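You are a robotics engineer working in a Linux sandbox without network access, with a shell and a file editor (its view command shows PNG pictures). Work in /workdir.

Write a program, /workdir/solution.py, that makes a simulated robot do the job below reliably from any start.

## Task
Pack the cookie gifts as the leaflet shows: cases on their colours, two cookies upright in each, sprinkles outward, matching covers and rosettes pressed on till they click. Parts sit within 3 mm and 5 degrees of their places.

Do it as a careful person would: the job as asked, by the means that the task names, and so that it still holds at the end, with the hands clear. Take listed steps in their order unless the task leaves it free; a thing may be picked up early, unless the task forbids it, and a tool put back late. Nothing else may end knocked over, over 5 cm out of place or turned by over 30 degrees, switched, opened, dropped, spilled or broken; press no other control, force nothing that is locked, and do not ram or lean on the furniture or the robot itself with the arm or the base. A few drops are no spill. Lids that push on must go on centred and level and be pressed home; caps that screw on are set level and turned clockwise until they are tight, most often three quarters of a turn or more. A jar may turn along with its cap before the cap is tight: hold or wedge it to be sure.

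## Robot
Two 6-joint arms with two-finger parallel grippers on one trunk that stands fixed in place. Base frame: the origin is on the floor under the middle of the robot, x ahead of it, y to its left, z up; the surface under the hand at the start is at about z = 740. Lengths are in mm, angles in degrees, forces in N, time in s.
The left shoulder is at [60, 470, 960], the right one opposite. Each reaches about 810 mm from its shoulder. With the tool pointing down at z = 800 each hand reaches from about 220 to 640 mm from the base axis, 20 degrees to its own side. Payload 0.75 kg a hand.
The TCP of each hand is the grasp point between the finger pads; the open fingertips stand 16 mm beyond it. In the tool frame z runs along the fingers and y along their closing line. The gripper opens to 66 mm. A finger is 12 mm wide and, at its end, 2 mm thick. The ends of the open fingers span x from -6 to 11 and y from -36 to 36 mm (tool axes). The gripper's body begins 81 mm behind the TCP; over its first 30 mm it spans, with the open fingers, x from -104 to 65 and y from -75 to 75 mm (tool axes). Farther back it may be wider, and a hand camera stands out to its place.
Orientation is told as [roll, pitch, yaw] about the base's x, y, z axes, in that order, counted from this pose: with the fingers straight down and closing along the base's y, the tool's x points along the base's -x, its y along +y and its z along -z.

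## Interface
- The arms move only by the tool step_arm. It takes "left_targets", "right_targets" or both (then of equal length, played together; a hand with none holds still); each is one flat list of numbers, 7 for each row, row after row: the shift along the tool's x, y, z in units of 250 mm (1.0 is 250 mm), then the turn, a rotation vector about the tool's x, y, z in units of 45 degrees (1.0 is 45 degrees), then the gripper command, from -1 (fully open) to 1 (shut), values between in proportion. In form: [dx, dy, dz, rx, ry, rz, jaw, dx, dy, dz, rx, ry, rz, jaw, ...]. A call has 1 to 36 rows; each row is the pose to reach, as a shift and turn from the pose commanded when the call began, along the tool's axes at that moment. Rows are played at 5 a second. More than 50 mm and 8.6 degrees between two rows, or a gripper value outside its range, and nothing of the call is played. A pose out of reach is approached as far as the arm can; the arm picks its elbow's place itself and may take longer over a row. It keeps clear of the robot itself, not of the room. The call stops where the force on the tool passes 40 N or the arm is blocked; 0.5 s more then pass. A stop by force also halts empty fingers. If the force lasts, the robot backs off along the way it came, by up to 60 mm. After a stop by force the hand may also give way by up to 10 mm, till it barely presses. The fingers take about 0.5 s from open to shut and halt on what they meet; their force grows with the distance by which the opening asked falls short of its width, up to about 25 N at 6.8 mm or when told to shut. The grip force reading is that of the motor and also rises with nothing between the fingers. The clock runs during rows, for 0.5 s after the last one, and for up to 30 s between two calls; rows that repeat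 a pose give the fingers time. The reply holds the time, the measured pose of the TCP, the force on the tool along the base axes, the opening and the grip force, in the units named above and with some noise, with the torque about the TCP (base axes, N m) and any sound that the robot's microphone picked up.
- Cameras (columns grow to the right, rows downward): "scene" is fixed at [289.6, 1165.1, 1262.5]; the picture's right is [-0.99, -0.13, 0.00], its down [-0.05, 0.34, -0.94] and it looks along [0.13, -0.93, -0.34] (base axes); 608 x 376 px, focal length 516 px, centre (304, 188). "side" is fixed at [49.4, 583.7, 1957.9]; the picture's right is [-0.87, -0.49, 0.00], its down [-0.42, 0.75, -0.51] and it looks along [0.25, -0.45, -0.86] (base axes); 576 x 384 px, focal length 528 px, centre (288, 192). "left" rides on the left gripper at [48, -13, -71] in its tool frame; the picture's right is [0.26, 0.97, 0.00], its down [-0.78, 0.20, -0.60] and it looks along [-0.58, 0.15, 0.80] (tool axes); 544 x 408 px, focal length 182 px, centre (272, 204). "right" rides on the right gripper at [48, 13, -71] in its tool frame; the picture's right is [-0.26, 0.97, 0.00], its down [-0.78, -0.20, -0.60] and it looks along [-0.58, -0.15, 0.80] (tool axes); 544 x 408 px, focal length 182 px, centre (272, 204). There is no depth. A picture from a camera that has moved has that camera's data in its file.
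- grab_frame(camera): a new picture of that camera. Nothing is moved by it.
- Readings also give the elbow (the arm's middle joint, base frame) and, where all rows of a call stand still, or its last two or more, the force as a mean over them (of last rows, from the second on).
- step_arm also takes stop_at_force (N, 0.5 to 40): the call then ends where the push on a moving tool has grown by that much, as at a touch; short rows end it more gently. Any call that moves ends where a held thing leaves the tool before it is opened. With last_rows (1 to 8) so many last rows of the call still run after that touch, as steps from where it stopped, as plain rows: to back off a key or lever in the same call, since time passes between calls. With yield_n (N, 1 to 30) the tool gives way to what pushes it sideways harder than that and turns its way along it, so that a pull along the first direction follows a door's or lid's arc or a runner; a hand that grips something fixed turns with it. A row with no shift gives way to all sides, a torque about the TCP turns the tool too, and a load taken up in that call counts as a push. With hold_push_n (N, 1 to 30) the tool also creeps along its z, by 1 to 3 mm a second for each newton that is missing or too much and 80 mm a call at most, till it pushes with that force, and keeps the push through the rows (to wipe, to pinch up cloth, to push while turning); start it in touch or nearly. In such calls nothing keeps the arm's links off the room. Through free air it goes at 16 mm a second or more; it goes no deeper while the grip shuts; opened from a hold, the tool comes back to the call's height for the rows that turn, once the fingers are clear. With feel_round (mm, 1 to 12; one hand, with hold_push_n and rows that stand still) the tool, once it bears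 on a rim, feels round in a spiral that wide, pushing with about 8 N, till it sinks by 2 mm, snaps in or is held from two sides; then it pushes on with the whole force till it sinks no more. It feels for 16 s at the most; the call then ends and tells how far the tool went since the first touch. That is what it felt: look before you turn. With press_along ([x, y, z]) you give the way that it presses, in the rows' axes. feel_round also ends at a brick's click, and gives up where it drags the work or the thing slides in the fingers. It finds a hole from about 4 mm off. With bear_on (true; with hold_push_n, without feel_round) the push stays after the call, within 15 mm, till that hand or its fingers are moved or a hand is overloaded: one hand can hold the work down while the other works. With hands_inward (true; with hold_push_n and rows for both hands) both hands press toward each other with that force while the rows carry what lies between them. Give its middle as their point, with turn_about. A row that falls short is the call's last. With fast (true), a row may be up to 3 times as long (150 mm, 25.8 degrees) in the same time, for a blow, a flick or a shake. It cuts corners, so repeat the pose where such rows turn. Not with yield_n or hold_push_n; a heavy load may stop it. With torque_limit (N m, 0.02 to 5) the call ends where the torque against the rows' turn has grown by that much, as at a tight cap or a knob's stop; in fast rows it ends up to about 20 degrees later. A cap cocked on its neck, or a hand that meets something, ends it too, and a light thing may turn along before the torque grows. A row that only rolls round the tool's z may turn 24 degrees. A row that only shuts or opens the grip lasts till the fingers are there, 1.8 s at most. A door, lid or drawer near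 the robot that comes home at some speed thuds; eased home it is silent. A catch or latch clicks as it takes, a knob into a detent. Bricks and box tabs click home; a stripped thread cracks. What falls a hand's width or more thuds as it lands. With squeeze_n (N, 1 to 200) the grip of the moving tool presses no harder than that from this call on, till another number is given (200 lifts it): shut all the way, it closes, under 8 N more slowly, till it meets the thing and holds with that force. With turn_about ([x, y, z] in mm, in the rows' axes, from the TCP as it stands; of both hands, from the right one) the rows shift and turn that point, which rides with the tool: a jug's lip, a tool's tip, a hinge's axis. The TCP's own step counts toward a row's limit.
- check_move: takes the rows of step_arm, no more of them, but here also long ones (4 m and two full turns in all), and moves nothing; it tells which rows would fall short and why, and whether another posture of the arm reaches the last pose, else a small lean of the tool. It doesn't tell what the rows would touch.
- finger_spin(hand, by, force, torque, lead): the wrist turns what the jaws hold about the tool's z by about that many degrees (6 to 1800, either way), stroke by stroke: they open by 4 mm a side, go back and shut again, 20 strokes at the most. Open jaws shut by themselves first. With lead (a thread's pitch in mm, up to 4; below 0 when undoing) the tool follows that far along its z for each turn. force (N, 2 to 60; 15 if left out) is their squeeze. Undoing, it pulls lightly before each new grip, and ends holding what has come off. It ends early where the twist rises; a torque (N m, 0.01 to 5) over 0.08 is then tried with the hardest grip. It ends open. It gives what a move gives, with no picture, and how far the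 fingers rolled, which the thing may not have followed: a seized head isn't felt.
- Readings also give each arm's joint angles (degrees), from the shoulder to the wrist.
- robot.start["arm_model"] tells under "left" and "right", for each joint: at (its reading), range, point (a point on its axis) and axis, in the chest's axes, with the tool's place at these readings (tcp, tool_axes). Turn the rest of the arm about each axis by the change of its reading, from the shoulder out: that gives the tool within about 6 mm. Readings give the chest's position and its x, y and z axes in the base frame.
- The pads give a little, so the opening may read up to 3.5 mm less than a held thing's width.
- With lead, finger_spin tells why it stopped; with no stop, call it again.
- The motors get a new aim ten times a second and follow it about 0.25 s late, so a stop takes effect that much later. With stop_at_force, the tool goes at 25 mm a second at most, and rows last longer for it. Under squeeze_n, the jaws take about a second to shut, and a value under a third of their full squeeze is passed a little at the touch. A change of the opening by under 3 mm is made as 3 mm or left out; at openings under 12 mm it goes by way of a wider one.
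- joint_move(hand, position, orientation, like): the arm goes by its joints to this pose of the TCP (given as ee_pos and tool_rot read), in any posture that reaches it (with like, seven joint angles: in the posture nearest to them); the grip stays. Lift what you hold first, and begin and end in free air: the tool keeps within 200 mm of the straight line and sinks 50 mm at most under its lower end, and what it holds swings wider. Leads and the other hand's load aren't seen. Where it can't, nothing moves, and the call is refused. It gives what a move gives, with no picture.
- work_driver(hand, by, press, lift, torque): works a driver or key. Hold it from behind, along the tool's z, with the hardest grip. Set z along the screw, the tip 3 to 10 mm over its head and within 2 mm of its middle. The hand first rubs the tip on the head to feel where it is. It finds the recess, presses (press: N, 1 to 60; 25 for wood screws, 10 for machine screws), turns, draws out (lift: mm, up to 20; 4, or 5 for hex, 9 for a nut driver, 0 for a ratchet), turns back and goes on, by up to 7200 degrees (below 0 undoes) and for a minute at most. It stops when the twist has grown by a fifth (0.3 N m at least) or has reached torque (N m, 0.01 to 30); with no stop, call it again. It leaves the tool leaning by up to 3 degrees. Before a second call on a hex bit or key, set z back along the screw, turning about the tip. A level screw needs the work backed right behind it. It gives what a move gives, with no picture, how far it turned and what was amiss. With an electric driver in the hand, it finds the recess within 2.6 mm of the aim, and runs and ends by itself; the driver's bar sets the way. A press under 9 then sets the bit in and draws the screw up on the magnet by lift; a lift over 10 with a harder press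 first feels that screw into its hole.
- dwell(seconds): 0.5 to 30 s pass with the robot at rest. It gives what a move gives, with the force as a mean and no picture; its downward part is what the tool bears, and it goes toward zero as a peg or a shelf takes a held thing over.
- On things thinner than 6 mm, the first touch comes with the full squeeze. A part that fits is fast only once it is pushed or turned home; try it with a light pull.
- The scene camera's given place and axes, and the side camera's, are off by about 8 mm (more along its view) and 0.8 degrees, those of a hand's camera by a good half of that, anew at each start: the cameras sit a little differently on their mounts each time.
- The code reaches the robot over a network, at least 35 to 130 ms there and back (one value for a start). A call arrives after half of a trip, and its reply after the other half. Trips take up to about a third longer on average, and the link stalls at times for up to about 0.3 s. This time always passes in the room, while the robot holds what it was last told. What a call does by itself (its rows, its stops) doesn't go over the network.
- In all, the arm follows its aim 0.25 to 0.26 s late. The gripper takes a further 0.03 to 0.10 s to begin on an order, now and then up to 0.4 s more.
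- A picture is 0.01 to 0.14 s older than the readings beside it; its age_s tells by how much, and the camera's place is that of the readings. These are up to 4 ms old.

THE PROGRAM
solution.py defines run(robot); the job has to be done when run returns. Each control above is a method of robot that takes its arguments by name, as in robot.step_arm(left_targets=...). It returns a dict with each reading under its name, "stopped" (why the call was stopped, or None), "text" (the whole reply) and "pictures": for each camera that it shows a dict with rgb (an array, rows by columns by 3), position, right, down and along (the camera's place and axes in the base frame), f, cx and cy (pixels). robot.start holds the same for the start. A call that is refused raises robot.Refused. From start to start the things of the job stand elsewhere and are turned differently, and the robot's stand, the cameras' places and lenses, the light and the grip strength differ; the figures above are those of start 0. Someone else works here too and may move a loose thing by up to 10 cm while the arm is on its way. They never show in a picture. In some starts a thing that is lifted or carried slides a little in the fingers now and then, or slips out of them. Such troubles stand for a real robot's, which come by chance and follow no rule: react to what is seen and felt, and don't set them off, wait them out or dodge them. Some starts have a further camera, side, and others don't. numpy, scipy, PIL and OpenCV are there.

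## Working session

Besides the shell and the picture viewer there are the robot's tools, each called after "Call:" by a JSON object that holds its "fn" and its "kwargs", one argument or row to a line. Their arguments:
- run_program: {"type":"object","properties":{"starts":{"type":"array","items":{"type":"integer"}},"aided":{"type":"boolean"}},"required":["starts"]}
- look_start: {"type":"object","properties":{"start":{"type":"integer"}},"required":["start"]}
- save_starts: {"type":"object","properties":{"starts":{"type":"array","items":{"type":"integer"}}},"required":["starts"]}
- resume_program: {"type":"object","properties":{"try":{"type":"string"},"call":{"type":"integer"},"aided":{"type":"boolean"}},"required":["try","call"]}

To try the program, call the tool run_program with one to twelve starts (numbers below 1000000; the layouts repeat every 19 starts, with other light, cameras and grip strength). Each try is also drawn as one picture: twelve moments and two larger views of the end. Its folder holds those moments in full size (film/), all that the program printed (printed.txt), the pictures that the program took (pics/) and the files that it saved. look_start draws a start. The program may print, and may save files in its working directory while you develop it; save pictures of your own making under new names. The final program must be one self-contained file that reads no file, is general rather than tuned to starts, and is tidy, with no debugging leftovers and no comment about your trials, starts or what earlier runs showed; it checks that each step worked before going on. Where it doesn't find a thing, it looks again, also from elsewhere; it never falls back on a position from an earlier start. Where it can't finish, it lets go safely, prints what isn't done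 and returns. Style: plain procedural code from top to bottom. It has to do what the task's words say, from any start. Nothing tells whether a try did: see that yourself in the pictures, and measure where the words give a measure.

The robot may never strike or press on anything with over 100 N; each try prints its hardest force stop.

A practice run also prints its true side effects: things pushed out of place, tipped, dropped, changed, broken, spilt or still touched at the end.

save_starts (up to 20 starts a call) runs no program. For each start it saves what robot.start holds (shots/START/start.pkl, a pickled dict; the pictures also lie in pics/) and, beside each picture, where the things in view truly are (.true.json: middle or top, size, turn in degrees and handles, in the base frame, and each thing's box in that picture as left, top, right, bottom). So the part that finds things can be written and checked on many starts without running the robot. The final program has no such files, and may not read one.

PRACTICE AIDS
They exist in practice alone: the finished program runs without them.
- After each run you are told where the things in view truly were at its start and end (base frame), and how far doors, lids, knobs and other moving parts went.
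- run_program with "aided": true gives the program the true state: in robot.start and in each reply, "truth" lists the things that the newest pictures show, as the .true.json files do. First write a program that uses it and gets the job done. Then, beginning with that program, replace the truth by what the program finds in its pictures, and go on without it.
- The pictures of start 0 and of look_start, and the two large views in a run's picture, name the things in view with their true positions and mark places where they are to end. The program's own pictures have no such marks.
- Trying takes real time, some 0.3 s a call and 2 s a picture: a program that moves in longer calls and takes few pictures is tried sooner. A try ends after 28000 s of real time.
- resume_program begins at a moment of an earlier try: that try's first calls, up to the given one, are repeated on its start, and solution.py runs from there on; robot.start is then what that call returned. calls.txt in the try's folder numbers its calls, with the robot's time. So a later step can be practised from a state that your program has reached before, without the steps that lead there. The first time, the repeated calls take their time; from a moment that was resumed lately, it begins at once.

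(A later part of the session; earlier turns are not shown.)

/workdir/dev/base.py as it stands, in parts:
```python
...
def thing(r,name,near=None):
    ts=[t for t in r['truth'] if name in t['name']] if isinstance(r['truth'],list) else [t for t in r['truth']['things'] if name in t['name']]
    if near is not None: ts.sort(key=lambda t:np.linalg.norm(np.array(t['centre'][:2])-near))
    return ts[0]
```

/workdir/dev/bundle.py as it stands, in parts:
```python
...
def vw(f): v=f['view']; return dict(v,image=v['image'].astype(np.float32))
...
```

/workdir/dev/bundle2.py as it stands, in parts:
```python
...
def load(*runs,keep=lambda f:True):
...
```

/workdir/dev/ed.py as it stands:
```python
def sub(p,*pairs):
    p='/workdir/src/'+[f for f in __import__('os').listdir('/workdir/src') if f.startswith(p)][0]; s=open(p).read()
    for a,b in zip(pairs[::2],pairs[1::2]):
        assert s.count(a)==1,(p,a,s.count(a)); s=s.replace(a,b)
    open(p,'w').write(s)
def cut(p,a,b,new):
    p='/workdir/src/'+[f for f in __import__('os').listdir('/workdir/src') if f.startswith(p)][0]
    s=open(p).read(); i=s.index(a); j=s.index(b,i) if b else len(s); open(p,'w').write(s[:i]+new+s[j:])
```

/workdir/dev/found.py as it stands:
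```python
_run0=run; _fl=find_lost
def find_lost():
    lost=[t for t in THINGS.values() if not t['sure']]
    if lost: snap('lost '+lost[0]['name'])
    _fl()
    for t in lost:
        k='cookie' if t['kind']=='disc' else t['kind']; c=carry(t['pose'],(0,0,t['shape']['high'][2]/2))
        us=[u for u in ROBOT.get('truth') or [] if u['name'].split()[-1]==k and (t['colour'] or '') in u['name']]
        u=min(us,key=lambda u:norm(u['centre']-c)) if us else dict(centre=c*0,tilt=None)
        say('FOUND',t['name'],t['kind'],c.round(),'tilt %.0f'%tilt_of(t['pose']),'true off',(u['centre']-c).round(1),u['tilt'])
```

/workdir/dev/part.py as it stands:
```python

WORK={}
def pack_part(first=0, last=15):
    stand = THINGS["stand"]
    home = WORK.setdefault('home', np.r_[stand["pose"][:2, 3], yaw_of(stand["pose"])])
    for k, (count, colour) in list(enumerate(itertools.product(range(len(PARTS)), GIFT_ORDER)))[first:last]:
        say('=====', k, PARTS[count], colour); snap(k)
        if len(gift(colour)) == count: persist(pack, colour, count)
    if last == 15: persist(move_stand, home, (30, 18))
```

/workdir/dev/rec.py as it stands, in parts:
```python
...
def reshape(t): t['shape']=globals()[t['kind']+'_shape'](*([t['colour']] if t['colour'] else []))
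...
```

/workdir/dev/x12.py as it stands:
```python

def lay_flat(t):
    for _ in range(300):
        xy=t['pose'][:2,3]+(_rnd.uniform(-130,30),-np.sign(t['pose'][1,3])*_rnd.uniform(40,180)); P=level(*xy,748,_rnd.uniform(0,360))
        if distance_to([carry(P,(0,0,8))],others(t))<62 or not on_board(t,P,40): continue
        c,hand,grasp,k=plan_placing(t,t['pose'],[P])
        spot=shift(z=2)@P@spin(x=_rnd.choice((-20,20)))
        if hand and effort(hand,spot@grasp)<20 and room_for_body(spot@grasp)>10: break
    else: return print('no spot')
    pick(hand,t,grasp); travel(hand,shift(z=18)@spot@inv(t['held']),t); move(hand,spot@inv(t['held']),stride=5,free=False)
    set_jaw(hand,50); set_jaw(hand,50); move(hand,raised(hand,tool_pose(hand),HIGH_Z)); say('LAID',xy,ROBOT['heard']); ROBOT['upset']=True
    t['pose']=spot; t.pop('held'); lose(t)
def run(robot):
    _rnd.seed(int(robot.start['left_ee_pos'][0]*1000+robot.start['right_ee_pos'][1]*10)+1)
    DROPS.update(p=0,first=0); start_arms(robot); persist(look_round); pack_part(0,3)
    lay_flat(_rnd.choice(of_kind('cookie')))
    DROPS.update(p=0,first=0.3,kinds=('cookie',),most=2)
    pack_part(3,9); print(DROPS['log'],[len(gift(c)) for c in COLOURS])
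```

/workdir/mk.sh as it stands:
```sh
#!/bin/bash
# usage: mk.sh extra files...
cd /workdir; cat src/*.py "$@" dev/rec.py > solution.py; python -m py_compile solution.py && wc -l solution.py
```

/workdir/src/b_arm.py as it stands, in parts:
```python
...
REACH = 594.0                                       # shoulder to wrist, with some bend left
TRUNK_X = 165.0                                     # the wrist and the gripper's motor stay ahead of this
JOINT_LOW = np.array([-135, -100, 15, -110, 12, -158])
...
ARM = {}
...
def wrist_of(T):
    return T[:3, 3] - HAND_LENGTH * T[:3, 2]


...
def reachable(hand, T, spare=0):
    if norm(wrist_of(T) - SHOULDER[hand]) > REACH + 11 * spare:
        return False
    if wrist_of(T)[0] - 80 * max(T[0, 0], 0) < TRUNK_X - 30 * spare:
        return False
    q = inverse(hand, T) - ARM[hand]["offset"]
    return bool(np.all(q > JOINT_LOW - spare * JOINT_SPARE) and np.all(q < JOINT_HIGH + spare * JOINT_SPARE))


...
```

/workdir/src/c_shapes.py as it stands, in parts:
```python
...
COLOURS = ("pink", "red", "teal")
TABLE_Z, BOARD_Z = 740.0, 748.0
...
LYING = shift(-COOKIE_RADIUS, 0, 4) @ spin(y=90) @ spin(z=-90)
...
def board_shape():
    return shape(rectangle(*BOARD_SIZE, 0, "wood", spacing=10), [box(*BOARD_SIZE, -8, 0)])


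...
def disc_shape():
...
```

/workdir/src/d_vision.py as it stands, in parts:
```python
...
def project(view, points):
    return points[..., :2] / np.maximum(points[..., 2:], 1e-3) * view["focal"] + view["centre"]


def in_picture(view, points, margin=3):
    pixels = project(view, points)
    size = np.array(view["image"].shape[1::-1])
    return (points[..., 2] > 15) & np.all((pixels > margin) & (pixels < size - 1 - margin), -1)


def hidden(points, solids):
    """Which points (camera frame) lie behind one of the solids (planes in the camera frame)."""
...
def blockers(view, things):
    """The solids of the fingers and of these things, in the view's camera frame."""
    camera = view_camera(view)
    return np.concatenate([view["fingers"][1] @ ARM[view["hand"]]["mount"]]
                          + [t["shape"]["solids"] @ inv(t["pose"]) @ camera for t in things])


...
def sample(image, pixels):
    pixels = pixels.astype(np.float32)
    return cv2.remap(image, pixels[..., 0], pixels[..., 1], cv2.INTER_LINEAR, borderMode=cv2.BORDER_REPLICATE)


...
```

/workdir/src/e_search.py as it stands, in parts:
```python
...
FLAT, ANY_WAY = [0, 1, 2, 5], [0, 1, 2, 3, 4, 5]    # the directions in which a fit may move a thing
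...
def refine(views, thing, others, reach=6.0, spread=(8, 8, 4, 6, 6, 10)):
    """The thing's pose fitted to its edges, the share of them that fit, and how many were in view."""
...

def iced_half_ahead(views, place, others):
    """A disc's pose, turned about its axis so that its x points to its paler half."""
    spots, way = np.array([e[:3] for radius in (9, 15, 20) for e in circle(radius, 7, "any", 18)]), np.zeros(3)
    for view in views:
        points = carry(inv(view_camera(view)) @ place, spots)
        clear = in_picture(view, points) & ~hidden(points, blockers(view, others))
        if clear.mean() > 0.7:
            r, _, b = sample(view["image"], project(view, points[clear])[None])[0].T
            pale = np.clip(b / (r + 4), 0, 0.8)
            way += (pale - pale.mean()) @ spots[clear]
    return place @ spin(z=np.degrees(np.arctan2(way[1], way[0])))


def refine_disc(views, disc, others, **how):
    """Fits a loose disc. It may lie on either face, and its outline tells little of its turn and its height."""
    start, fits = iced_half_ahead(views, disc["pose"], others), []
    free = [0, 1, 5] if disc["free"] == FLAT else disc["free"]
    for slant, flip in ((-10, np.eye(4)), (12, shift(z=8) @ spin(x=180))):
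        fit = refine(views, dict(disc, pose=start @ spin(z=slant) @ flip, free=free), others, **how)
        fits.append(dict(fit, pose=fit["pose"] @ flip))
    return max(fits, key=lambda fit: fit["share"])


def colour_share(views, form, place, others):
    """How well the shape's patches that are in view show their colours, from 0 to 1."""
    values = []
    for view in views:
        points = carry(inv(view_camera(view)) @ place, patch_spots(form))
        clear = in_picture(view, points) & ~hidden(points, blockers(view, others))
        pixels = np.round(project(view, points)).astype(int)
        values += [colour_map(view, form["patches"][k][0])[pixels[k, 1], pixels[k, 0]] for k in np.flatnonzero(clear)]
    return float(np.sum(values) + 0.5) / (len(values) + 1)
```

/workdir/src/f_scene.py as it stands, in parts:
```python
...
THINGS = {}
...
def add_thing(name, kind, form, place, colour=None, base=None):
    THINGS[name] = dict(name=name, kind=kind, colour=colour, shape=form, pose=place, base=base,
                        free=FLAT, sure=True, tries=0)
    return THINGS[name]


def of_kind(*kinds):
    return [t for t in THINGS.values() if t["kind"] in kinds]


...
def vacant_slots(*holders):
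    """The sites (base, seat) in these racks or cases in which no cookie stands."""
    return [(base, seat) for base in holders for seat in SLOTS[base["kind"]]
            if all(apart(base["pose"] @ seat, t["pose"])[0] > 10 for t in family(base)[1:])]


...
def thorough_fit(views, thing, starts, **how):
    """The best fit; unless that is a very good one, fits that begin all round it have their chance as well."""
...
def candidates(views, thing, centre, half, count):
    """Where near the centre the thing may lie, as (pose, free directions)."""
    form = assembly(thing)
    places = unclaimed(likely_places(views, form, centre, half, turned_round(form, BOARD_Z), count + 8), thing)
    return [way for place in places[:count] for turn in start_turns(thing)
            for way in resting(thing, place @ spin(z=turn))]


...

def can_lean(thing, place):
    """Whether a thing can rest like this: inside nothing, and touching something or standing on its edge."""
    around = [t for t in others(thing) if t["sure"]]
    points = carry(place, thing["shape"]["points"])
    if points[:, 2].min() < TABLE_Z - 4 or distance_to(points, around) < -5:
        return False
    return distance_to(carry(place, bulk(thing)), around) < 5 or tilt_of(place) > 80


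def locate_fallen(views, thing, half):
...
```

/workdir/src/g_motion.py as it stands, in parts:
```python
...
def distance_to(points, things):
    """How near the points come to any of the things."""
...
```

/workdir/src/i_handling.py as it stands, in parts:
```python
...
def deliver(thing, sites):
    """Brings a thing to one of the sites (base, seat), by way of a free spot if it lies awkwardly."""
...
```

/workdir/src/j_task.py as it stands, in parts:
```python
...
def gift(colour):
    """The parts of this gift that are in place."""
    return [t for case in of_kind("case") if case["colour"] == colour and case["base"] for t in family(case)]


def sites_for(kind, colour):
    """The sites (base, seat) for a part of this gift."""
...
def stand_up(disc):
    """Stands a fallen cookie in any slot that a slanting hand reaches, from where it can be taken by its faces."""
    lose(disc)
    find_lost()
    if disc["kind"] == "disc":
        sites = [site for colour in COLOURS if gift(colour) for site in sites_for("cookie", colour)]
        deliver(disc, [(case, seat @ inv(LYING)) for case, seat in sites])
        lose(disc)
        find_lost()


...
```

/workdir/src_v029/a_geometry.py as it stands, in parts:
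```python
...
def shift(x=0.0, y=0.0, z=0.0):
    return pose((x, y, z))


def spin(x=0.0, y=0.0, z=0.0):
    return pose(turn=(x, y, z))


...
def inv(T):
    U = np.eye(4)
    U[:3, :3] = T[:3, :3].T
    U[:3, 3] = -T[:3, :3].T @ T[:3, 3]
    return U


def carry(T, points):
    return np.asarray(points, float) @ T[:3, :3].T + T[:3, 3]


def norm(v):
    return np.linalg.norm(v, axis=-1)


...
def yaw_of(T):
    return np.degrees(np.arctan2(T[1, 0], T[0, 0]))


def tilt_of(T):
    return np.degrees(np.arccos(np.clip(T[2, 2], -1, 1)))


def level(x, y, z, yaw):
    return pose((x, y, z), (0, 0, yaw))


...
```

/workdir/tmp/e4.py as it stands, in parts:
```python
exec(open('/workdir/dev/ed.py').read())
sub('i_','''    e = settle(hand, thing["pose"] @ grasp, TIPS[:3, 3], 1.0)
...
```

```bash
cd /workdir && cat > tmp/v7.py <<'E'
exec(open('/workdir/dev/bundle2.py').read())
def view_camera(v): return v['camera']
spots=np.array([(x,y,7) for x in np.arange(-21,22,1.5) for y in np.arange(-21,22,1.5) if np.hypot(x,y)<21.5])
D=[]
for run,name,tr in(('030_start0','cookie 4',-112),('032_start0','cookie 4',-112),('032_start29','cookie 4',-38),('032_start25','cookie 1',50),('030_start25','cookie 3',None),('030_start5','cookie 2',None),('032_start6','cookie 3',None)):
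    fs=load(run,keep=lambda f:f['kind']=='disc' and f['name']==name and not f['held'] and tilt_of(f['pose'])<1)
    last={}
    for f in fs: last[f['n']]=f
    for f in list(last.values())[:20]:
        v=vw(f); P=level(*f['pose'][:2,3],748,yaw_of(f['pose']) if tr is None else tr)
        pts=carry(inv(v['camera'])@P,spots); ok=in_picture(v,pts)&~hidden(pts,f['solids'])
        if ok.mean()>.7: D.append((run,tr is not None,sample(v['image'],project(v,pts[ok])[None])[0].T+4,spots[ok]))
pickle.dump(D,open('/workdir/tmp/discs.pkl','wb'))
E
python tmp/v7.py; cat > tmp/v8.py <<'E'
import pickle,numpy as np
D=pickle.load(open('/workdir/tmp/discs.pkl','rb'))
F={'b/r':lambda r,g,b:np.clip(b/r,0,.8),'g/r':lambda r,g,b:g/r,'b/g':lambda r,g,b:b/g,'hue':lambda r,g,b:-(r-g)/(abs(r-b)+5),
 'b/r-k':lambda r,g,b:np.clip(b/r,0,.8)-.001*r,'b/r-k2':lambda r,g,b:np.clip(b/r,0,.8)-.0005*r,'gb':lambda r,g,b:(g+b)/r,'r-b':lambda r,g,b:-(r-b)/np.sqrt(r),'gb-k':lambda r,g,b:(g+b)/r-.001*r,'gb-k2':lambda r,g,b:(g+b)/r-.0005*r}
for k,f in F.items():
  for mode in('lin','rank','step'):
    E={True:[],False:[]}
    for run,up,(r,g,b),s in D:
        p=f(r,g,b)
        if mode=='rank': p=np.clip(p,*np.percentile(p,[35,75]))
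        if mode=='step': p=(p>np.percentile(p,58))*1.
        w=(p-p.mean())@s; E[up].append(np.degrees(np.arctan2(w[1],w[0])))
    print('%7s %5s'%(k,mode),*['| %5.1f sd %4.1f [%4.0f %4.0f]'%(np.median(e),np.std(e),min(e),max(e)) for e in E.values()])
E
python tmp/v8.py
```

```text
    b/r   lin | -13.1 sd 12.9 [ -53   26] |   5.5 sd  5.0 [  -1   21]
    b/r  rank |  -9.5 sd  9.2 [ -46   26] |   6.7 sd  2.7 [   2   15]
    b/r  step |  -9.1 sd  7.2 [ -33   28] |   7.4 sd  2.2 [   2   12]
    g/r   lin | -26.6 sd 22.6 [ -90   59] |   7.4 sd  5.5 [  -3   29]
    g/r  rank | -14.3 sd 14.7 [ -68   52] |   7.1 sd  2.7 [   1   17]
    g/r  step | -13.5 sd 15.3 [ -63   56] |   8.2 sd  1.8 [   4   12]
    b/g   lin |  -9.6 sd 10.2 [ -41   18] |   5.3 sd  6.2 [  -3   21]
    b/g  rank |  -8.6 sd  8.3 [ -38   17] |   6.4 sd  2.8 [   2   15]
    b/g  step |  -8.9 sd  5.3 [ -26   14] |   7.1 sd  2.6 [   1   13]
    hue   lin | -104.0 sd 70.6 [-178  175] |   6.2 sd  6.9 [  -5   26]
    hue  rank | -21.0 sd 21.1 [-100   64] |   7.3 sd  3.4 [  -3   18]
    hue  step | -20.4 sd 20.9 [-101   59] |   9.0 sd  3.2 [   2   18]
  b/r-k   lin | -10.4 sd  4.8 [ -24    3] |   5.6 sd  4.9 [  -3   20]
  b/r-k  rank |  -8.6 sd  2.7 [ -13    1] |   6.7 sd  2.5 [   2   15]
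  b/r-k  step |  -9.3 sd  2.5 [ -12   -1] |   7.7 sd  2.0 [   5   13]
 b/r-k2   lin | -11.0 sd  7.8 [ -34   12] |   6.3 sd  4.4 [  -2   21]
 b/r-k2  rank |  -8.8 sd  4.5 [ -23   10] |   7.0 sd  2.4 [   3   15]
 b/r-k2  step |  -9.3 sd  3.1 [ -17    4] |   7.4 sd  1.7 [   5   13]
     gb   lin | -16.7 sd 15.3 [ -62   33] |   6.9 sd  5.3 [  -1   23]
     gb  rank | -11.7 sd 11.2 [ -58   37] |   6.9 sd  2.7 [   2   16]
     gb  step |  -9.8 sd 10.7 [ -51   39] |   7.8 sd  2.1 [   4   13]
    r-b   lin |  -9.6 sd  7.4 [ -24    6] |   4.5 sd  7.1 [  -7   20]
    r-b  rank |  -8.8 sd  3.5 [ -18   -1] |   6.4 sd  3.6 [   1   15]
    r-b  step |  -9.1 sd  3.3 [ -20    2] |   7.4 sd  2.4 [   4   13]
   gb-k   lin | -13.9 sd  8.0 [ -36   12] |   6.4 sd  5.0 [  -2   23]
   gb-k  rank | -10.8 sd  4.3 [ -25    8] |   7.0 sd  2.5 [   2   16]
   gb-k  step | -10.2 sd  3.7 [ -22    3] |   7.7 sd  2.0 [   5   13]
  gb-k2   lin | -14.9 sd 11.2 [ -49   21] |   6.8 sd  4.9 [  -2   23]
  gb-k2  rank | -10.8 sd  6.9 [ -38   19] |   7.0 sd  2.5 [   2   16]
  gb-k2  step | -10.0 sd  6.2 [ -29   22] |   7.8 sd  1.9 [   5   13]
```

```bash
cd /workdir && cat > tmp/e5.py <<'E'
exec(open('/workdir/dev/ed.py').read())
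cut('e_','def iced_half_ahead(','def colour_share(','''def refine_disc(views, disc, others, **how):
    """Fits a loose disc. Its outline tells little of its turn and its height; icing and sprinkles show how it lies."""
    grid = np.stack(np.meshgrid(np.arange(-21, 22, 1.5), np.arange(-21, 22, 1.5), 7), -1).reshape(-1, 3)
    spots, iced_way, specks = grid[norm(grid[:, :2]) < 21.5], np.zeros(3), [0]
    for view in views:
        points = carry(inv(view_camera(view)) @ disc["pose"], spots)
        clear = in_picture(view, points) & ~hidden(points, blockers(view, others))
        if clear.mean() > 0.7:
            r, g, b = sample(view["image"], project(view, points[clear])[None])[0].T + 4
            pale, pink = np.minimum(b / r, 0.8) - r / 1000, (r - 2 * g + b) / (r + 16)
            iced = pale > np.percentile(pale, 58)
            iced_way += (iced - iced.mean()) @ spots[clear]
            specks.append(np.percentile(pink, 98.5) - np.median(pink))
    slant, flip = (9, shift(z=8) @ spin(x=180)) if max(specks) > 0.18 else (-8, np.eye(4))
    turn = np.degrees(np.arctan2(iced_way[1], iced_way[0])) + slant if iced_way.any() else 0
    free = [0, 1, 5] if disc["free"] == FLAT else disc["free"]
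    fit = refine(views, dict(disc, pose=disc["pose"] @ spin(z=turn) @ flip, free=free), others, **how)
    return dict(fit, pose=fit["pose"] @ flip)


''')
sub('b_','''TRUNK_X = 165.0                                     # the wrist and the gripper's motor stay ahead of this''',
'''TRUNK_X = 135.0                                     # the wrist stays ahead of this, the gripper's motor farther''',
'''    if wrist_of(T)[0] - 80 * max(T[0, 0], 0) < TRUNK_X - 30 * spare:''','''    if wrist_of(T)[0] - 110 * max(T[0, 0], 0) - 30 * abs(T[0, 1]) < TRUNK_X - 25 * spare:''')
sub('f_','''    if points[:, 2].min() < TABLE_Z - 4 or distance_to(points, around) < -5:
        return False
''','''    if points[:, 2].min() < TABLE_Z - 4 or distance_to(points, around) < -5:
        return False
    if any(norm(middle_of(t, t["pose"]) - middle_of(thing, place)) < 14 for t in around):
        return False
''','''def can_lean(''','''def middle_of(thing, place):
    return carry(place, (0, 0, thing["shape"]["high"][2] / 2))


def can_lean(''')
sub('j_','''        sites = [site for colour in COLOURS if gift(colour) for site in sites_for("cookie", colour)]
        deliver(disc, [(case, seat @ inv(LYING)) for case, seat in sites])
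''','''        sites = vacant_slots(*of_kind("rack"), *(case for case in of_kind("case") if case["base"]))
        deliver(disc, [(base, seat @ spin(z=turn) @ inv(LYING)) for base, seat in sites for turn in (0, 180)])
''')
E
python tmp/e5.py
cat > tmp/v9.py <<'E'
exec(open('/workdir/dev/bundle2.py').read())
def view_camera(v): return v['camera']
import collections
_p=np.percentile
for run,name in(('030_start0','cookie 4'),('032_start0','cookie 4'),('032_start29','cookie 4'),('032_start25','cookie 1'),('030_start25','cookie 3'),('030_start5','cookie 2'),('032_start6','cookie 3')):
    fs=load(run,keep=lambda f:f['kind']=='disc' and f['name']==name and not f['held'] and tilt_of(f['pose'])<1)
    last={}
    for f in fs: last.setdefault(f['n'],f)
    o=[]
    for n,f in list(last.items())[:14]:
        v=vw(f); blockers=lambda view,things,f=f: f['solids']
        ARM[v['hand']]=dict(mount=inv(v['tool'])@v['camera'])
        THINGS.clear(); add_thing('board','board',board_shape(),level(465,0,748,0)); t=add_thing(name,'disc',disc_shape(),level(*f['start'][:2,3],748,yaw_of(f['start'])))
        g=thorough_fit([v],t,[(t['pose'],FLAT)]+candidates([v],t,t['pose'][:2,3],(14,14),2))
        o.append('%4.0f %.2f'%(yaw_of(g['pose']),g['share']))
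    print(run,'|'.join(o))
E
python tmp/v9.py
```

```text
030_start0 -109 0.66|-111 0.62|-112 0.67|-110 0.62|-109 0.73|-109 0.68|-110 0.65|-110 0.65|-111 0.60|-110 0.56|-112 0.66|-112 0.64|-111 0.65|-110 0.53
032_start0 -111 0.69|-111 0.70|-112 0.71|-112 0.74|-114 0.75|-112 0.70|-114 0.63|-112 0.74|-112 0.68|-115 0.75|-114 0.76|-116 0.73|-115 0.79|-116 0.65
032_start29  -38 0.69| -38 0.69| -37 0.76| -37 0.67| -38 0.68| -39 0.75| -39 0.68| -38 0.73| -38 0.61| -39 0.69| -38 0.69| -38 0.67| -39 0.71| -39 0.70
032_start25   48 0.69|  48 0.67|  50 0.62|  48 0.72|  48 0.74|  48 0.69|  47 0.63|  48 0.67|  47 0.59|  47 0.74|  47 0.75|  47 0.69|  47 0.69|  47 0.58
030_start25   38 0.79|  38 0.73|  69 0.76|  68 0.60|  68 0.67
030_start5 -138 0.75|-138 0.71| -78 0.75| -77 0.77| -77 0.74| -75 0.76| -75 0.76
032_start6  -77 0.71| -77 0.63| -78 0.65| -78 0.70| -78 0.71|-109 0.77|-108 0.80|-108 0.81|-108 0.79|-109 0.82|-110 0.65|-108 0.79|-108 0.70|-108 0.66
```

```bash
cd /workdir && ./mk.sh dev/part.py dev/drop.py dev/found.py dev/x12.py
```

```text
2146 solution.py
```

Call:
{"fn": "run_program", "kwargs": {
  "starts": [0,6,25,29],
  "aided": true
}}

```text
start 0: the program ran to its end; ended at 993 s after 656 calls; force stops 0; side effects: none; picture: runs/033_start0/film.png
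truly, at the start (base frame, mm): gift display stand middle [485.0, -20.0, 758.0], turned -90.0 degrees; pink cookie case middle [310.0, -136.0, 760.0], turned 87.0 degrees; gift cookie middle [459.0, 210.0, 780.0], turned -90.0 degrees; gift cookie middle [459.0, -250.0, 780.0], turned -90.0 degrees; red cookie case middle [583.0, -55.0, 760.0], turned -116.0 degrees; gift cookie middle [495.0, 210.0, 780.0], turned -90.0 degrees; gift cookie middle [495.0, -250.0, 780.0], turned -90.0 degrees; teal cookie case middle [387.0, 66.0, 760.0], turned -29.0 degrees; gift cookie middle [531.0, 210.0, 780.0], turned -90.0 degrees; gift cookie middle [531.0, -250.0, 780.0], turned -90.0 degrees; pink striped cover middle [592.0, -382.0, 774.0], turned -45.0 degrees; gold rosette middle [628.0, 270.0, 755.0], turned -71.0 degrees; red striped cover middle [345.0, -309.0, 774.0], turned -42.0 degrees; gold rosette middle [334.0, 349.0, 755.0], turned 25.0 degrees; teal striped cover middle [317.0, -407.0, 774.0], turned -73.0 degrees; gold rosette middle [377.0, 269.0, 755.0], turned 8.0 degrees
truly, at the end (base frame, mm): gift display stand middle [351.0, 0.0, 758.0], turned -91.0 degrees; pink cookie case middle [352.0, 92.0, 772.0], turned -91.0 degrees; gift cookie middle [339.0, 92.0, 790.0], turned -91.0 degrees; gift cookie middle [334.0, -95.0, 790.0], turned -91.0 degrees; red cookie case middle [350.0, -1.0, 772.0], turned -91.0 degrees; gift cookie middle [337.0, 1.0, 790.0], turned -92.0 degrees; gift cookie middle [361.0, -95.0, 790.0], turned 89.0 degrees; teal cookie case middle [348.0, -93.0, 772.0], turned 89.0 degrees; gift cookie middle [367.0, 92.0, 790.0], turned 90.0 degrees; gift cookie middle [363.0, -1.0, 791.0], turned 87.0 degrees; pink striped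 cover middle [592.0, -382.0, 774.0], turned -45.0 degrees; gold rosette middle [628.0, 270.0, 755.0], turned -71.0 degrees; red striped cover middle [345.0, -309.0, 774.0], turned -42.0 degrees; gold rosette middle [334.0, 349.0, 755.0], turned 25.0 degrees; teal striped cover middle [317.0, -407.0, 774.0], turned -73.0 degrees; gold rosette middle [377.0, 269.0, 755.0], turned 8.0 degrees
Trouble: the cookie 4 does not sit right.
Trouble: the fingers missed the cookie 4.
Trouble: the fingers missed the cookie 4.
[] [3, 3, 3]

start 6: the program ran to its end; ended at 684 s after 439 calls; force stops 0; side effects: none; picture: runs/033_start6/film.png
truly, at the start (base frame, mm): gift display stand middle [491.0, -22.0, 758.0], turned -89.0 degrees; pink cookie case middle [351.0, -278.0, 760.0], turned 77.0 degrees; gift cookie middle [460.0, 208.0, 780.0], turned -89.0 degrees; gift cookie middle [470.0, -252.0, 780.0], turned -89.0 degrees; red cookie case middle [333.0, 218.0, 760.0], turned 43.0 degrees; gift cookie middle [496.0, 208.0, 780.0], turned -89.0 degrees; gift cookie middle [506.0, -252.0, 780.0], turned -89.0 degrees; teal cookie case middle [594.0, 76.0, 760.0], turned 69.0 degrees; gift cookie middle [532.0, 209.0, 780.0], turned -89.0 degrees; gift cookie middle [542.0, -251.0, 780.0], turned -89.0 degrees; pink striped cover middle [379.0, -374.0, 774.0], turned -82.0 degrees; gold rosette middle [352.0, 318.0, 755.0], turned 29.0 degrees; red striped cover middle [627.0, -295.0, 774.0], turned 154.0 degrees; gold rosette middle [609.0, 249.0, 755.0], turned -157.0 degrees; teal striped cover middle [349.0, -479.0, 770.0], turned 174.0 degrees; gold rosette middle [626.0, 337.0, 755.0], turned -45.0 degrees
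truly, at the end (base frame, mm): gift display stand middle [358.0, -4.0, 758.0], turned -91.0 degrees; pink cookie case middle [360.0, 89.0, 772.0], turned 88.0 degrees; gift cookie middle [347.0, 92.0, 790.0], turned 89.0 degrees; gift cookie middle [344.0, -95.0, 790.0], turned -92.0 degrees; red cookie case middle [359.0, -3.0, 772.0], turned 89.0 degrees; gift cookie middle [346.0, -3.0, 790.0], turned -91.0 degrees; gift cookie middle [372.0, -3.0, 790.0], turned 89.0 degrees; teal cookie case middle [357.0, -95.0, 772.0], turned 88.0 degrees; gift cookie middle [374.0, 89.0, 790.0], turned 88.0 degrees; gift cookie middle [371.0, -96.0, 790.0], turned 89.0 degrees; pink striped cover middle [379.0, -374.0, 774.0], turned -82.0 degrees; gold rosette middle [352.0, 318.0, 755.0], turned 29.0 degrees; red striped cover middle [627.0, -295.0, 774.0], turned 154.0 degrees; gold rosette middle [609.0, 249.0, 755.0], turned -157.0 degrees; teal striped cover middle [350.0, -479.0, 770.0], turned 174.0 degrees; gold rosette middle [626.0, 337.0, 755.0], turned -45.0 degrees
Trouble: the cookie 6 does not sit right.
[] [3, 3, 3]

start 25: the program ran to its end; ended at 883 s after 464 calls; force stops 0; side effects: none; picture: runs/033_start25/film.png
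truly, at the start (base frame, mm): gift display stand middle [491.0, -22.0, 758.0], turned -89.0 degrees; pink cookie case middle [351.0, -278.0, 760.0], turned 77.0 degrees; gift cookie middle [460.0, 208.0, 780.0], turned -89.0 degrees; gift cookie middle [470.0, -252.0, 780.0], turned -89.0 degrees; red cookie case middle [333.0, 218.0, 760.0], turned 43.0 degrees; gift cookie middle [496.0, 208.0, 780.0], turned -89.0 degrees; gift cookie middle [506.0, -252.0, 780.0], turned -89.0 degrees; teal cookie case middle [594.0, 76.0, 760.0], turned 69.0 degrees; gift cookie middle [532.0, 209.0, 780.0], turned -89.0 degrees; gift cookie middle [542.0, -251.0, 780.0], turned -89.0 degrees; pink striped cover middle [379.0, -374.0, 774.0], turned -82.0 degrees; gold rosette middle [352.0, 318.0, 755.0], turned 29.0 degrees; red striped cover middle [627.0, -295.0, 774.0], turned 154.0 degrees; gold rosette middle [609.0, 249.0, 755.0], turned -157.0 degrees; teal striped cover middle [349.0, -479.0, 770.0], turned 174.0 degrees; gold rosette middle [626.0, 337.0, 755.0], turned -45.0 degrees
truly, at the end (base frame, mm): gift display stand middle [351.0, 1.0, 758.0], turned -91.0 degrees; pink cookie case middle [353.0, 92.0, 772.0], turned 89.0 degrees; gift cookie middle [359.0, -1.0, 790.0], turned -91.0 degrees; gift cookie middle [335.0, -91.0, 790.0], turned -92.0 degrees; red cookie case middle [350.0, 1.0, 772.0], turned 89.0 degrees; gift cookie middle [340.0, 93.0, 790.0], turned -91.0 degrees; gift cookie middle [337.0, 1.0, 790.0], turned -91.0 degrees; teal cookie case middle [348.0, -91.0, 772.0], turned 88.0 degrees; gift cookie middle [366.0, 91.0, 790.0], turned 89.0 degrees; gift cookie middle [362.0, -91.0, 790.0], turned 88.0 degrees; pink striped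 cover middle [379.0, -374.0, 774.0], turned -82.0 degrees; gold rosette middle [352.0, 318.0, 755.0], turned 29.0 degrees; red striped cover middle [627.0, -295.0, 774.0], turned 154.0 degrees; gold rosette middle [610.0, 249.0, 755.0], turned -157.0 degrees; teal striped cover middle [350.0, -479.0, 770.0], turned 174.0 degrees; gold rosette middle [626.0, 337.0, 755.0], turned -45.0 degrees
Trouble: there is no way to fetch the cookie 3.
Trouble: the cookie 3 does not sit right.
Trouble: there is no way to fetch the cookie 3.
Trouble: there is no way to fetch the cookie 3.
Trouble: there is no way to fetch the cookie 3.
Trouble: there is no way to fetch the cookie 3.
Trouble: there is no way to fetch the cookie 3.
Trouble: the fingers missed the cookie 3.
Trouble: the cookie 3 has moved.
[] [3, 2, 3]

start 29: the program ran to its end; ended at 725 s after 470 calls; force stops 0; side effects: none; picture: runs/033_start29/film.png
truly, at the start (base frame, mm): gift display stand middle [426.0, 62.0, 758.0], turned 176.0 degrees; pink cookie case middle [338.0, -142.0, 760.0], turned -80.0 degrees; gift cookie middle [461.0, 222.0, 780.0], turned -90.0 degrees; gift cookie middle [461.0, -238.0, 780.0], turned -90.0 degrees; red cookie case middle [602.0, -35.0, 760.0], turned 8.0 degrees; gift cookie middle [497.0, 222.0, 780.0], turned -90.0 degrees; gift cookie middle [497.0, -238.0, 780.0], turned -90.0 degrees; teal cookie case middle [345.0, 214.0, 760.0], turned -7.0 degrees; gift cookie middle [533.0, 222.0, 780.0], turned -90.0 degrees; gift cookie middle [533.0, -238.0, 780.0], turned -90.0 degrees; pink striped cover middle [532.0, -379.0, 774.0], turned -11.0 degrees; gold rosette middle [348.0, 282.0, 755.0], turned 102.0 degrees; red striped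 cover middle [655.0, -318.0, 772.0], turned -168.0 degrees; gold rosette middle [483.0, 299.0, 755.0], turned 88.0 degrees; teal striped cover middle [357.0, -335.0, 774.0], turned -141.0 degrees; gold rosette middle [365.0, 340.0, 755.0], turned 127.0 degrees
truly, at the end (base frame, mm): gift display stand middle [351.0, 2.0, 758.0], turned 92.0 degrees; pink cookie case middle [355.0, -90.0, 772.0], turned -88.0 degrees; gift cookie middle [365.0, 4.0, 790.0], turned 93.0 degrees; gift cookie middle [338.0, 1.0, 790.0], turned -87.0 degrees; red cookie case middle [352.0, 2.0, 772.0], turned 93.0 degrees; gift cookie middle [334.0, 94.0, 790.0], turned -88.0 degrees; gift cookie middle [368.0, -90.0, 790.0], turned 93.0 degrees; teal cookie case middle [348.0, 94.0, 772.0], turned -88.0 degrees; gift cookie middle [361.0, 96.0, 790.0], turned 92.0 degrees; gift cookie middle [342.0, -91.0, 790.0], turned 92.0 degrees; pink striped cover middle [532.0, -379.0, 774.0], turned -11.0 degrees; gold rosette middle [348.0, 282.0, 755.0], turned 102.0 degrees; red striped cover middle [655.0, -318.0, 772.0], turned -168.0 degrees; gold rosette middle [483.0, 299.0, 755.0], turned 88.0 degrees; teal striped cover middle [357.0, -335.0, 774.0], turned -141.0 degrees; gold rosette middle [365.0, 340.0, 755.0], turned 127.0 degrees
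Trouble: a pose is out of reach.
Trouble: the held thing left the tool.
['cookie 3'] [3, 3, 3]
```

```bash
cd /workdir && f(){ grep -n "=====\|LAID\|FOUND\|TROUBLE\|FETCH cookie\|fallen\|in slot\|DELIVER cookie\|PLACED cookie\|sprinkles\|DROP\|NOT HOME\|CAUGHT\|SHORT" runs/$1/say.txt | sed 's/  */ /g;s/\[ /[/g;s/ \]/]/g' | cut -c1-135 | awk -F: -v a=$2 '$1>=a' | head -$3; }; f 033_start6 110 60; echo; f 033_start29 140 60
```

```text
110:[191] fallen flat 1.32 any 1.40 tilt 10 [435. 91. 744.]
112:[191] FOUND cookie 6 disc [435. 91. 748.] tilt 10 true off [-1.5 1.1 3.8] 0
114:[200] fallen flat 1.29 any 1.41 tilt 14 [436. 90. 742.]
116:[200] FOUND cookie 6 disc [435. 91. 746.] tilt 14 true off [-2.1 1.3 5.8] 0
117:[200] FETCH cookie 6 left cost 16 lean 8 [373.91 193.99] 90
124:[217] DELIVER cookie 6 left lean 32 cost 9
139:[243] PLACED cookie 6 [-1.1 0.6 -0.6 0.2 0.8 12.5] share 0.40 col 0.35 n 102
140:[243] TROUBLE the cookie 6 does not sit right 
142:[255] in slot red case [-0.2 -0.6 0.3 -1.1 1.4 2.2] share 0.39 col 0.35 n 601
143:[255] in slot red case [0.1 -0.9 0.4 -3.7 1.7 -0.4] share 0.59 col 0.95 n 468
144:[255] FOUND cookie 6 cookie [373. -5. 790.] tilt 0 true off [-0. 3.6 1.2] 90
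145:[255] DELIVER cookie 6 left lean 4 cost 8
147:[260] sprinkles [0. 0.01]
149:[262] sprinkles [0. 0.01]
176:[303] PLACED cookie 6 [-1. -0.2 -0.6 -1.5 -0.5 -3.1] share 0.48 col 0.49 n 168
179:[303] ===== 4 cookie teal
180:[303] DELIVER cookie 3 right lean 0 cost 1
182:[308] sprinkles [0.16 0.]
184:[310] sprinkles [0.18 0.]
199:[328] PLACED cookie 3 [-1. 0.2 1. -0.2 0.5 0.4] share 0.63 col 0.79 n 163
202:[328] ===== 5 cookie red
203:[328] DELIVER cookie 5 left lean 0 cost 1
205:[333] sprinkles [0.15 0.]
207:[335] sprinkles [0.14 0.]
226:[362] PLACED cookie 5 [-0.5 -0.3 0.7 -0.9 -0.8 1.7] share 0.54 col 0.78 n 159
229:[362] ===== 6 cookie pink
230:[362] DELIVER cookie 4 left lean 0 cost 3
232:[366] sprinkles [0.03 0.]
234:[368] sprinkles [0.03 0.]
249:[388] PLACED cookie 4 [-0.5 1.3 1. 1.8 -1.2 -0.6] share 0.69 col 0.82 n 165
252:[388] ===== 7 cookie teal
253:[388] DELIVER cookie 1 right lean 0 cost 3
255:[393] sprinkles [0.02 0.]
257:[395] sprinkles [0.01 0.]
272:[415] PLACED cookie 1 [-0.4 1. -0.3 1.4 -0.3 -0.2] share 0.64 col 0.87 n 167
275:[415] ===== 8 cookie red
276:[415] DELIVER cookie 2 right lean 0 cost 5
278:[419] sprinkles [0.17 0.]
280:[421] sprinkles [0.18 0.]
295:[439] PLACED cookie 2 [-1. -0.4 0.5 0.9 -0.7 0.2] share 0.71 col 0.77 n 129

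154:[265] PLACED cookie 4 [-0. -0.4 1. 0.1 0.2 -0.7] share 0.72 col 0.45 n 98
158:[275] in slot red case [-0.3 -0.5 -0.7 -0.3 -0.1 1.9] share 0.43 col 0.31 n 560
159:[275] in slot red case [1.1 1.9 -0.3 1.1 3.5 1.2] share 0.75 col 0.72 n 414
160:[275] FOUND cookie 4 cookie [366. 4. 793.] tilt 0 true off [-1.9 -3.7 -3.2] 90
161:[275] DELIVER cookie 4 right lean 0 cost 6
163:[280] sprinkles [0. 0.]
165:[282] sprinkles [0. 0.]
180:[299] PLACED cookie 4 [0.3 -0.7 1. -2.3 0.5 -1.5] share 0.76 col 0.72 n 194
183:[299] ===== 4 cookie teal
184:[299] DELIVER cookie 3 left lean 0 cost 0
186:[304] sprinkles [0.01 0.]
188:[306] sprinkles [0.01 0.]
190:[312] DROP cookie 3 [460. 224. 782.] w 7.8
191:[312] TROUBLE the held thing left the tool 
192:[312] DROPPED cookie 3 [461.1 223.88 783.96]
194:[323] in slot rack 1 [-0.3 -0. -0.1 -1. -0.3 0.1] share 0.72 col 0.87 n 461
195:[323] FOUND cookie 3 cookie [461. 223. 781.] tilt 0 true off [-1. -1.1 -1.] 90
196:[323] DELIVER cookie 2 left lean 0 cost 1
198:[327] sprinkles [0.01 0.]
200:[329] sprinkles [0.02 0.]
227:[364] PLACED cookie 2 [-0.3 0.3 0.5 -0. 1.3 -0.8] share 0.62 col 0.37 n 209
230:[364] ===== 5 cookie red
231:[364] DELIVER cookie 6 right lean 0 cost 1
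233:[369] sprinkles [0.06 0.]
235:[371] sprinkles [0.04 0.]
250:[389] PLACED cookie 6 [-0. 0.6 1.6 -0.4 -0. -0.1] share 0.70 col 0.69 n 158
253:[389] ===== 6 cookie pink
254:[389] DELIVER cookie 5 right lean 0 cost 3
256:[393] sprinkles [0.02 0.]
258:[395] sprinkles [0. 0.]
273:[415] PLACED cookie 5 [0.3 -0.7 0.3 -0.9 -1.1 1.] share 0.70 col 0.81 n 141
276:[415] ===== 7 cookie teal
277:[415] DELIVER cookie 1 left lean 0 cost 3
279:[420] sprinkles [0. 0.]
281:[422] sprinkles [0.01 0.]
300:[445] PLACED cookie 1 [-0.1 0.3 0.5 1.2 -0.5 0.3] share 0.76 col 0.49 n 208
303:[445] ===== 8 cookie red
304:[445] DELIVER cookie 3 left lean 0 cost 4
306:[449] sprinkles [0.01 0.]
308:[451] sprinkles [0.01 0.]
323:[470] PLACED cookie 3 [-1.1 0.3 0.5 0.2 -1.3 -0.8] share 0.60 col 0.73 n 191
```

```bash
cd /workdir && f(){ grep -n "=====\|LAID\|FOUND\|TROUBLE\|FETCH cookie\|fallen\|in slot\|DELIVER cookie\|PLACED cookie\|DROP\|NOT HOME\|CAUGHT\|SHORT\|closed" runs/$1/say.txt | sed 's/  */ /g;s/\[ /[/g;s/ \]/]/g' | cut -c1-135 | awk -F: -v a=$2 '$1>=a' | head -$3; }; f 033_start0 118 50; echo; f 033_start25 105 70
```

```text
122:[185] closed 8.0 4.9
124:[193] LAID [555.8 -93.99] 
125:[193] ===== 3 cookie pink
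126:[202] fallen flat 1.44 any 1.28 tilt 95 [454. -223. 792.]
128:[202] FOUND cookie 4 disc [544. -127. 752.] tilt 0 true off [1.9 5.6 -0.3] 0
129:[211] fallen flat 1.43 any 1.36 tilt 94 [467. -251. 792.]
131:[211] FOUND cookie 4 disc [544. -127. 752.] tilt 0 true off [1.7 5.7 -0.2] 0
132:[211] FETCH cookie 4 right cost 16 lean 12 [504.33 -45.88] -80
135:[221] closed 53.6 7.7
139:[230] DELIVER cookie 4 right lean 36 cost 5
142:[239] closed 53.8 6.8
151:[253] SHORT arm can: row 5 (row 5: the arm would meet the robot's body; short by 5.0 mm and 0.0 degrees)
156:[255] NOT HOME
162:[265] SHORT arm can: row 1 (row 1: the arm would meet the robot's body; short by 3.0 mm and 0.0 degrees)
168:[270] SHORT arm can: row 2 (row 2: the arm would meet the robot's body; short by 4.0 mm and 0.0 degrees)
173:[272] NOT HOME
189:[299] SHORT arm can: row 3 (row 3: the arm would meet the robot's body; short by 4.0 mm and 0.0 degrees)
194:[305] PLACED cookie 4 [0.7 -0.4 -0.8 1.1 0.3 -10.8] share 0.58 col 0.43 n 100
195:[305] TROUBLE the cookie 4 does not sit right 
197:[316] in slot red case [-1. -0.5 0.3 -0.3 -0.2 0.5] share 0.43 col 0.42 n 596
198:[316] in slot red case [0.5 0.1 2.6 -0.6 -0.2 -1.5] share 0.38 col 0.29 n 425
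199:[316] fallen flat 0.89 any 1.75 tilt 4 [359. -3. 787.]
201:[316] FOUND cookie 4 disc [359. -3. 791.] tilt 0 true off [0.7 3.4 -5.1] 171
203:[325] in slot red case [-0.9 -0.3 2.2 -1.4 1.7 -0.3] share 0.41 col 0.32 n 429
204:[325] fallen flat 1.76 any 1.80 tilt 11 [361. -4. 785.]
206:[325] FOUND cookie 4 disc [359. -4. 791.] tilt 0 true off [0.6 3.8 -5.1] 171
207:[325] FETCH cookie 4 right cost 18 lean 0 [459.34 -45.41] -91
210:[333] closed 53.6 7.3
214:[343] DELIVER cookie 4 right lean 36 cost 5
217:[354] TROUBLE the fingers missed the cookie 4 
218:[365] fallen flat 1.76 any 0.00 tilt 0 [457. -48. 748.]
220:[365] FOUND cookie 4 disc [457. -50. 752.] tilt 0 true off [0.3 5.4 -0.2] 180
221:[365] DELIVER cookie 3 left lean 0 cost 0
226:[375] closed 8.0 5.2
240:[391] PLACED cookie 3 [0.3 0.3 0.8 -0.8 -0.1 -0.3] share 0.58 col 0.41 n 197
243:[391] ===== 4 cookie teal
244:[391] DELIVER cookie 6 right lean 0 cost 1
249:[401] closed 8.0 5.1
263:[418] PLACED cookie 6 [-0.5 0.7 -0.4 -0.9 -1.8 1.3] share 0.57 col 0.60 n 194
266:[418] ===== 5 cookie red
267:[418] DELIVER cookie 2 left lean 0 cost 1
272:[429] closed 8.0 5.0
290:[451] PLACED cookie 2 [0.2 -0. 0.5 0.2 0.6 -0.9] share 0.62 col 0.34 n 208
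293:[451] ===== 6 cookie pink
294:[451] DELIVER cookie 1 left lean 0 cost 3
299:[460] closed 8.0 5.2
313:[475] PLACED cookie 1 [0.2 0.7 1.3 0.9 1. 0.1] share 0.65 col 0.40 n 199
316:[475] ===== 7 cookie teal
317:[475] DELIVER cookie 5 right lean 0 cost 3
322:[488] closed 8.0 4.9

105:[174] fallen flat 1.31 any 1.22 tilt 74 [484. 169. 799.]
107:[174] FOUND cookie 3 disc [445. 91. 752.] tilt 0 true off [-0.8 2.3 -0.2] 0
109:[183] fallen flat 1.71 any 1.14 tilt 3 [369. 6. 774.]
111:[183] FOUND cookie 3 disc [370. 12. 752.] tilt 0 true off [74.2 81.5 -0.2] 0
112:[183] TROUBLE there is no way to fetch the cookie 3 
114:[192] in slot red case [-0.6 1.2 -1.6 2.4 -1.4 1.2] share 0.44 col 0.59 n 478
115:[192] fallen flat 1.39 any 1.33 tilt 1 [367. 10. 740.]
117:[192] FOUND cookie 3 disc [446. 92. 752.] tilt 0 true off [-1.6 1.5 -0.2] 0
118:[192] FETCH cookie 3 left cost 4 lean 0 [373.64 213.83] 111
121:[201] closed 53.6 6.7
125:[210] DELIVER cookie 3 left lean 36 cost 6
128:[219] closed 53.6 7.8
140:[237] PLACED cookie 3 [-0.1 0.1 0.2 0.1 0.2 -20.3] share 0.33 col 0.33 n 75
141:[237] TROUBLE the cookie 3 does not sit right 
143:[249] in slot red case [0.1 0.5 -0.4 0.4 1.5 -0.3] share 0.52 col 0.43 n 583
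144:[249] in slot red case [-0.7 0.1 0.2 0.9 -0.6 -0.6] share 0.48 col 0.42 n 422
145:[249] fallen flat 0.95 any 1.23 tilt 101 [365. -0. 795.]
147:[249] FOUND cookie 3 disc [361. -0. 794.] tilt 101 true off [-2.2 -0.8 -4.1] 102
148:[249] DELIVER cookie 2 left lean 0 cost 0
153:[259] closed 8.0 6.5
167:[276] PLACED cookie 2 [-1.5 0.3 1.5 0.2 -0.8 -0.5] share 0.62 col 0.51 n 156
170:[276] ===== 4 cookie teal
171:[276] DELIVER cookie 6 right lean 0 cost 1
176:[287] closed 8.0 6.6
190:[301] PLACED cookie 6 [-1.1 0.5 0.8 -0.2 -0.1 0.1] share 0.75 col 0.52 n 214
193:[301] ===== 5 cookie red
194:[301] DELIVER cookie 5 right lean 0 cost 1
199:[310] closed 8.0 5.8
213:[326] PLACED cookie 5 [-1.4 0.6 1.2 0.2 0.8 0.5] share 0.73 col 0.62 n 217
216:[326] ===== 6 cookie pink
217:[326] DELIVER cookie 1 left lean 0 cost 3
222:[337] closed 8.0 5.8
236:[352] PLACED cookie 1 [0.8 0.2 1.4 2.6 -0.2 0.6] share 0.74 col 0.59 n 206
239:[352] ===== 7 cookie teal
240:[352] DELIVER cookie 4 right lean 0 cost 3
245:[362] closed 8.0 6.6
259:[376] PLACED cookie 4 [-0.8 0.6 0.9 0.9 -2. -0.] share 0.58 col 0.76 n 224
262:[376] ===== 8 cookie red
264:[385] in slot red case [-0.3 0.9 0.6 2.3 -0.6 2.] share 0.53 col 0.45 n 430
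265:[385] fallen flat 1.89 any 1.24 tilt 102 [367. -3. 789.]
267:[385] FOUND cookie 3 disc [368. -6. 752.] tilt 0 true off [-8.9 4.5 37.8] 102
268:[385] TROUBLE there is no way to fetch the cookie 3 
270:[394] in slot red case [-0.5 0.2 1. -1.8 0.4 -0.6] share 0.44 col 0.51 n 440
271:[394] fallen flat 1.90 any 1.85 tilt 2 [368. -7. 743.]
273:[394] FOUND cookie 3 disc [367. -10. 752.] tilt 0 true off [-8.5 9.1 37.8] 102
274:[394] TROUBLE there is no way to fetch the cookie 3 
276:[403] in slot red case [-0.1 0.3 -0.6 -0. -1.3 -1.9] share 0.43 col 0.49 n 421
277:[403] fallen flat 1.87 any 1.89 tilt 1 [368. -18. 739.]
279:[403] FOUND cookie 3 disc [367. -20. 752.] tilt 0 true off [-8.5 18.6 37.8] 102
280:[403] TROUBLE there is no way to fetch the cookie 3 
282:[412] in slot red case [-0.7 0.2 0.6 -2.6 -1.2 2.4] share 0.55 col 0.44 n 450
283:[412] fallen flat 1.85 any 1.91 tilt 1 [368. -22. 743.]
285:[412] FOUND cookie 3 disc [367. -24. 752.] tilt 0 true off [-8.2 22.8 37.8] 102
286:[412] TROUBLE there is no way to fetch the cookie 3 
288:[421] in slot red case [-1. 0.3 -1. -0.9 2.1 0.2] share 0.47 col 0.55 n 459
289:[421] fallen flat 1.87 any 1.88 tilt 1 [368. -27. 743.]
291:[421] FOUND cookie 3 disc [367. -31. 752.] tilt 0 true off [-8.3 30. 37.8] 102
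292:[421] TROUBLE there is no way to fetch the cookie 3 
294:[430] in slot red case [-1. 0.3 0.9 -1.7 1.6 -0.] share 0.49 col 0.56 n 458
295:[430] FOUND cookie 3 cookie [365. -1. 790.] tilt 0 true off [-5.6 -0.4 -0.1] 102
296:[430] DELIVER cookie 3 right lean 0 cost 7
301:[440] TROUBLE the fingers missed the cookie 3 
303:[451] in slot red case [-0.2 0.3 1.3 -1.1 1.3 0.7] share 0.49 col 0.47 n 452
304:[451] fallen flat 0.93 any 1.13 tilt 37 [353. 115. 780.]
306:[451] FOUND cookie 3 disc [354. 118. 783.] tilt 37 true off [-13.5 -24.6 6.9] 90
308:[461] fallen flat 1.01 any 1.33 tilt 75 [355. 9. 803.]
310:[461] FOUND cookie 3 disc [359. 9. 804.] tilt 75 true off [0.2 -9.9 -13.6] 102
311:[461] FETCH cookie 3 left cost 55 lean 44 [343.33 233.36] 100
313:[464] TROUBLE the cookie 3 has moved 
```

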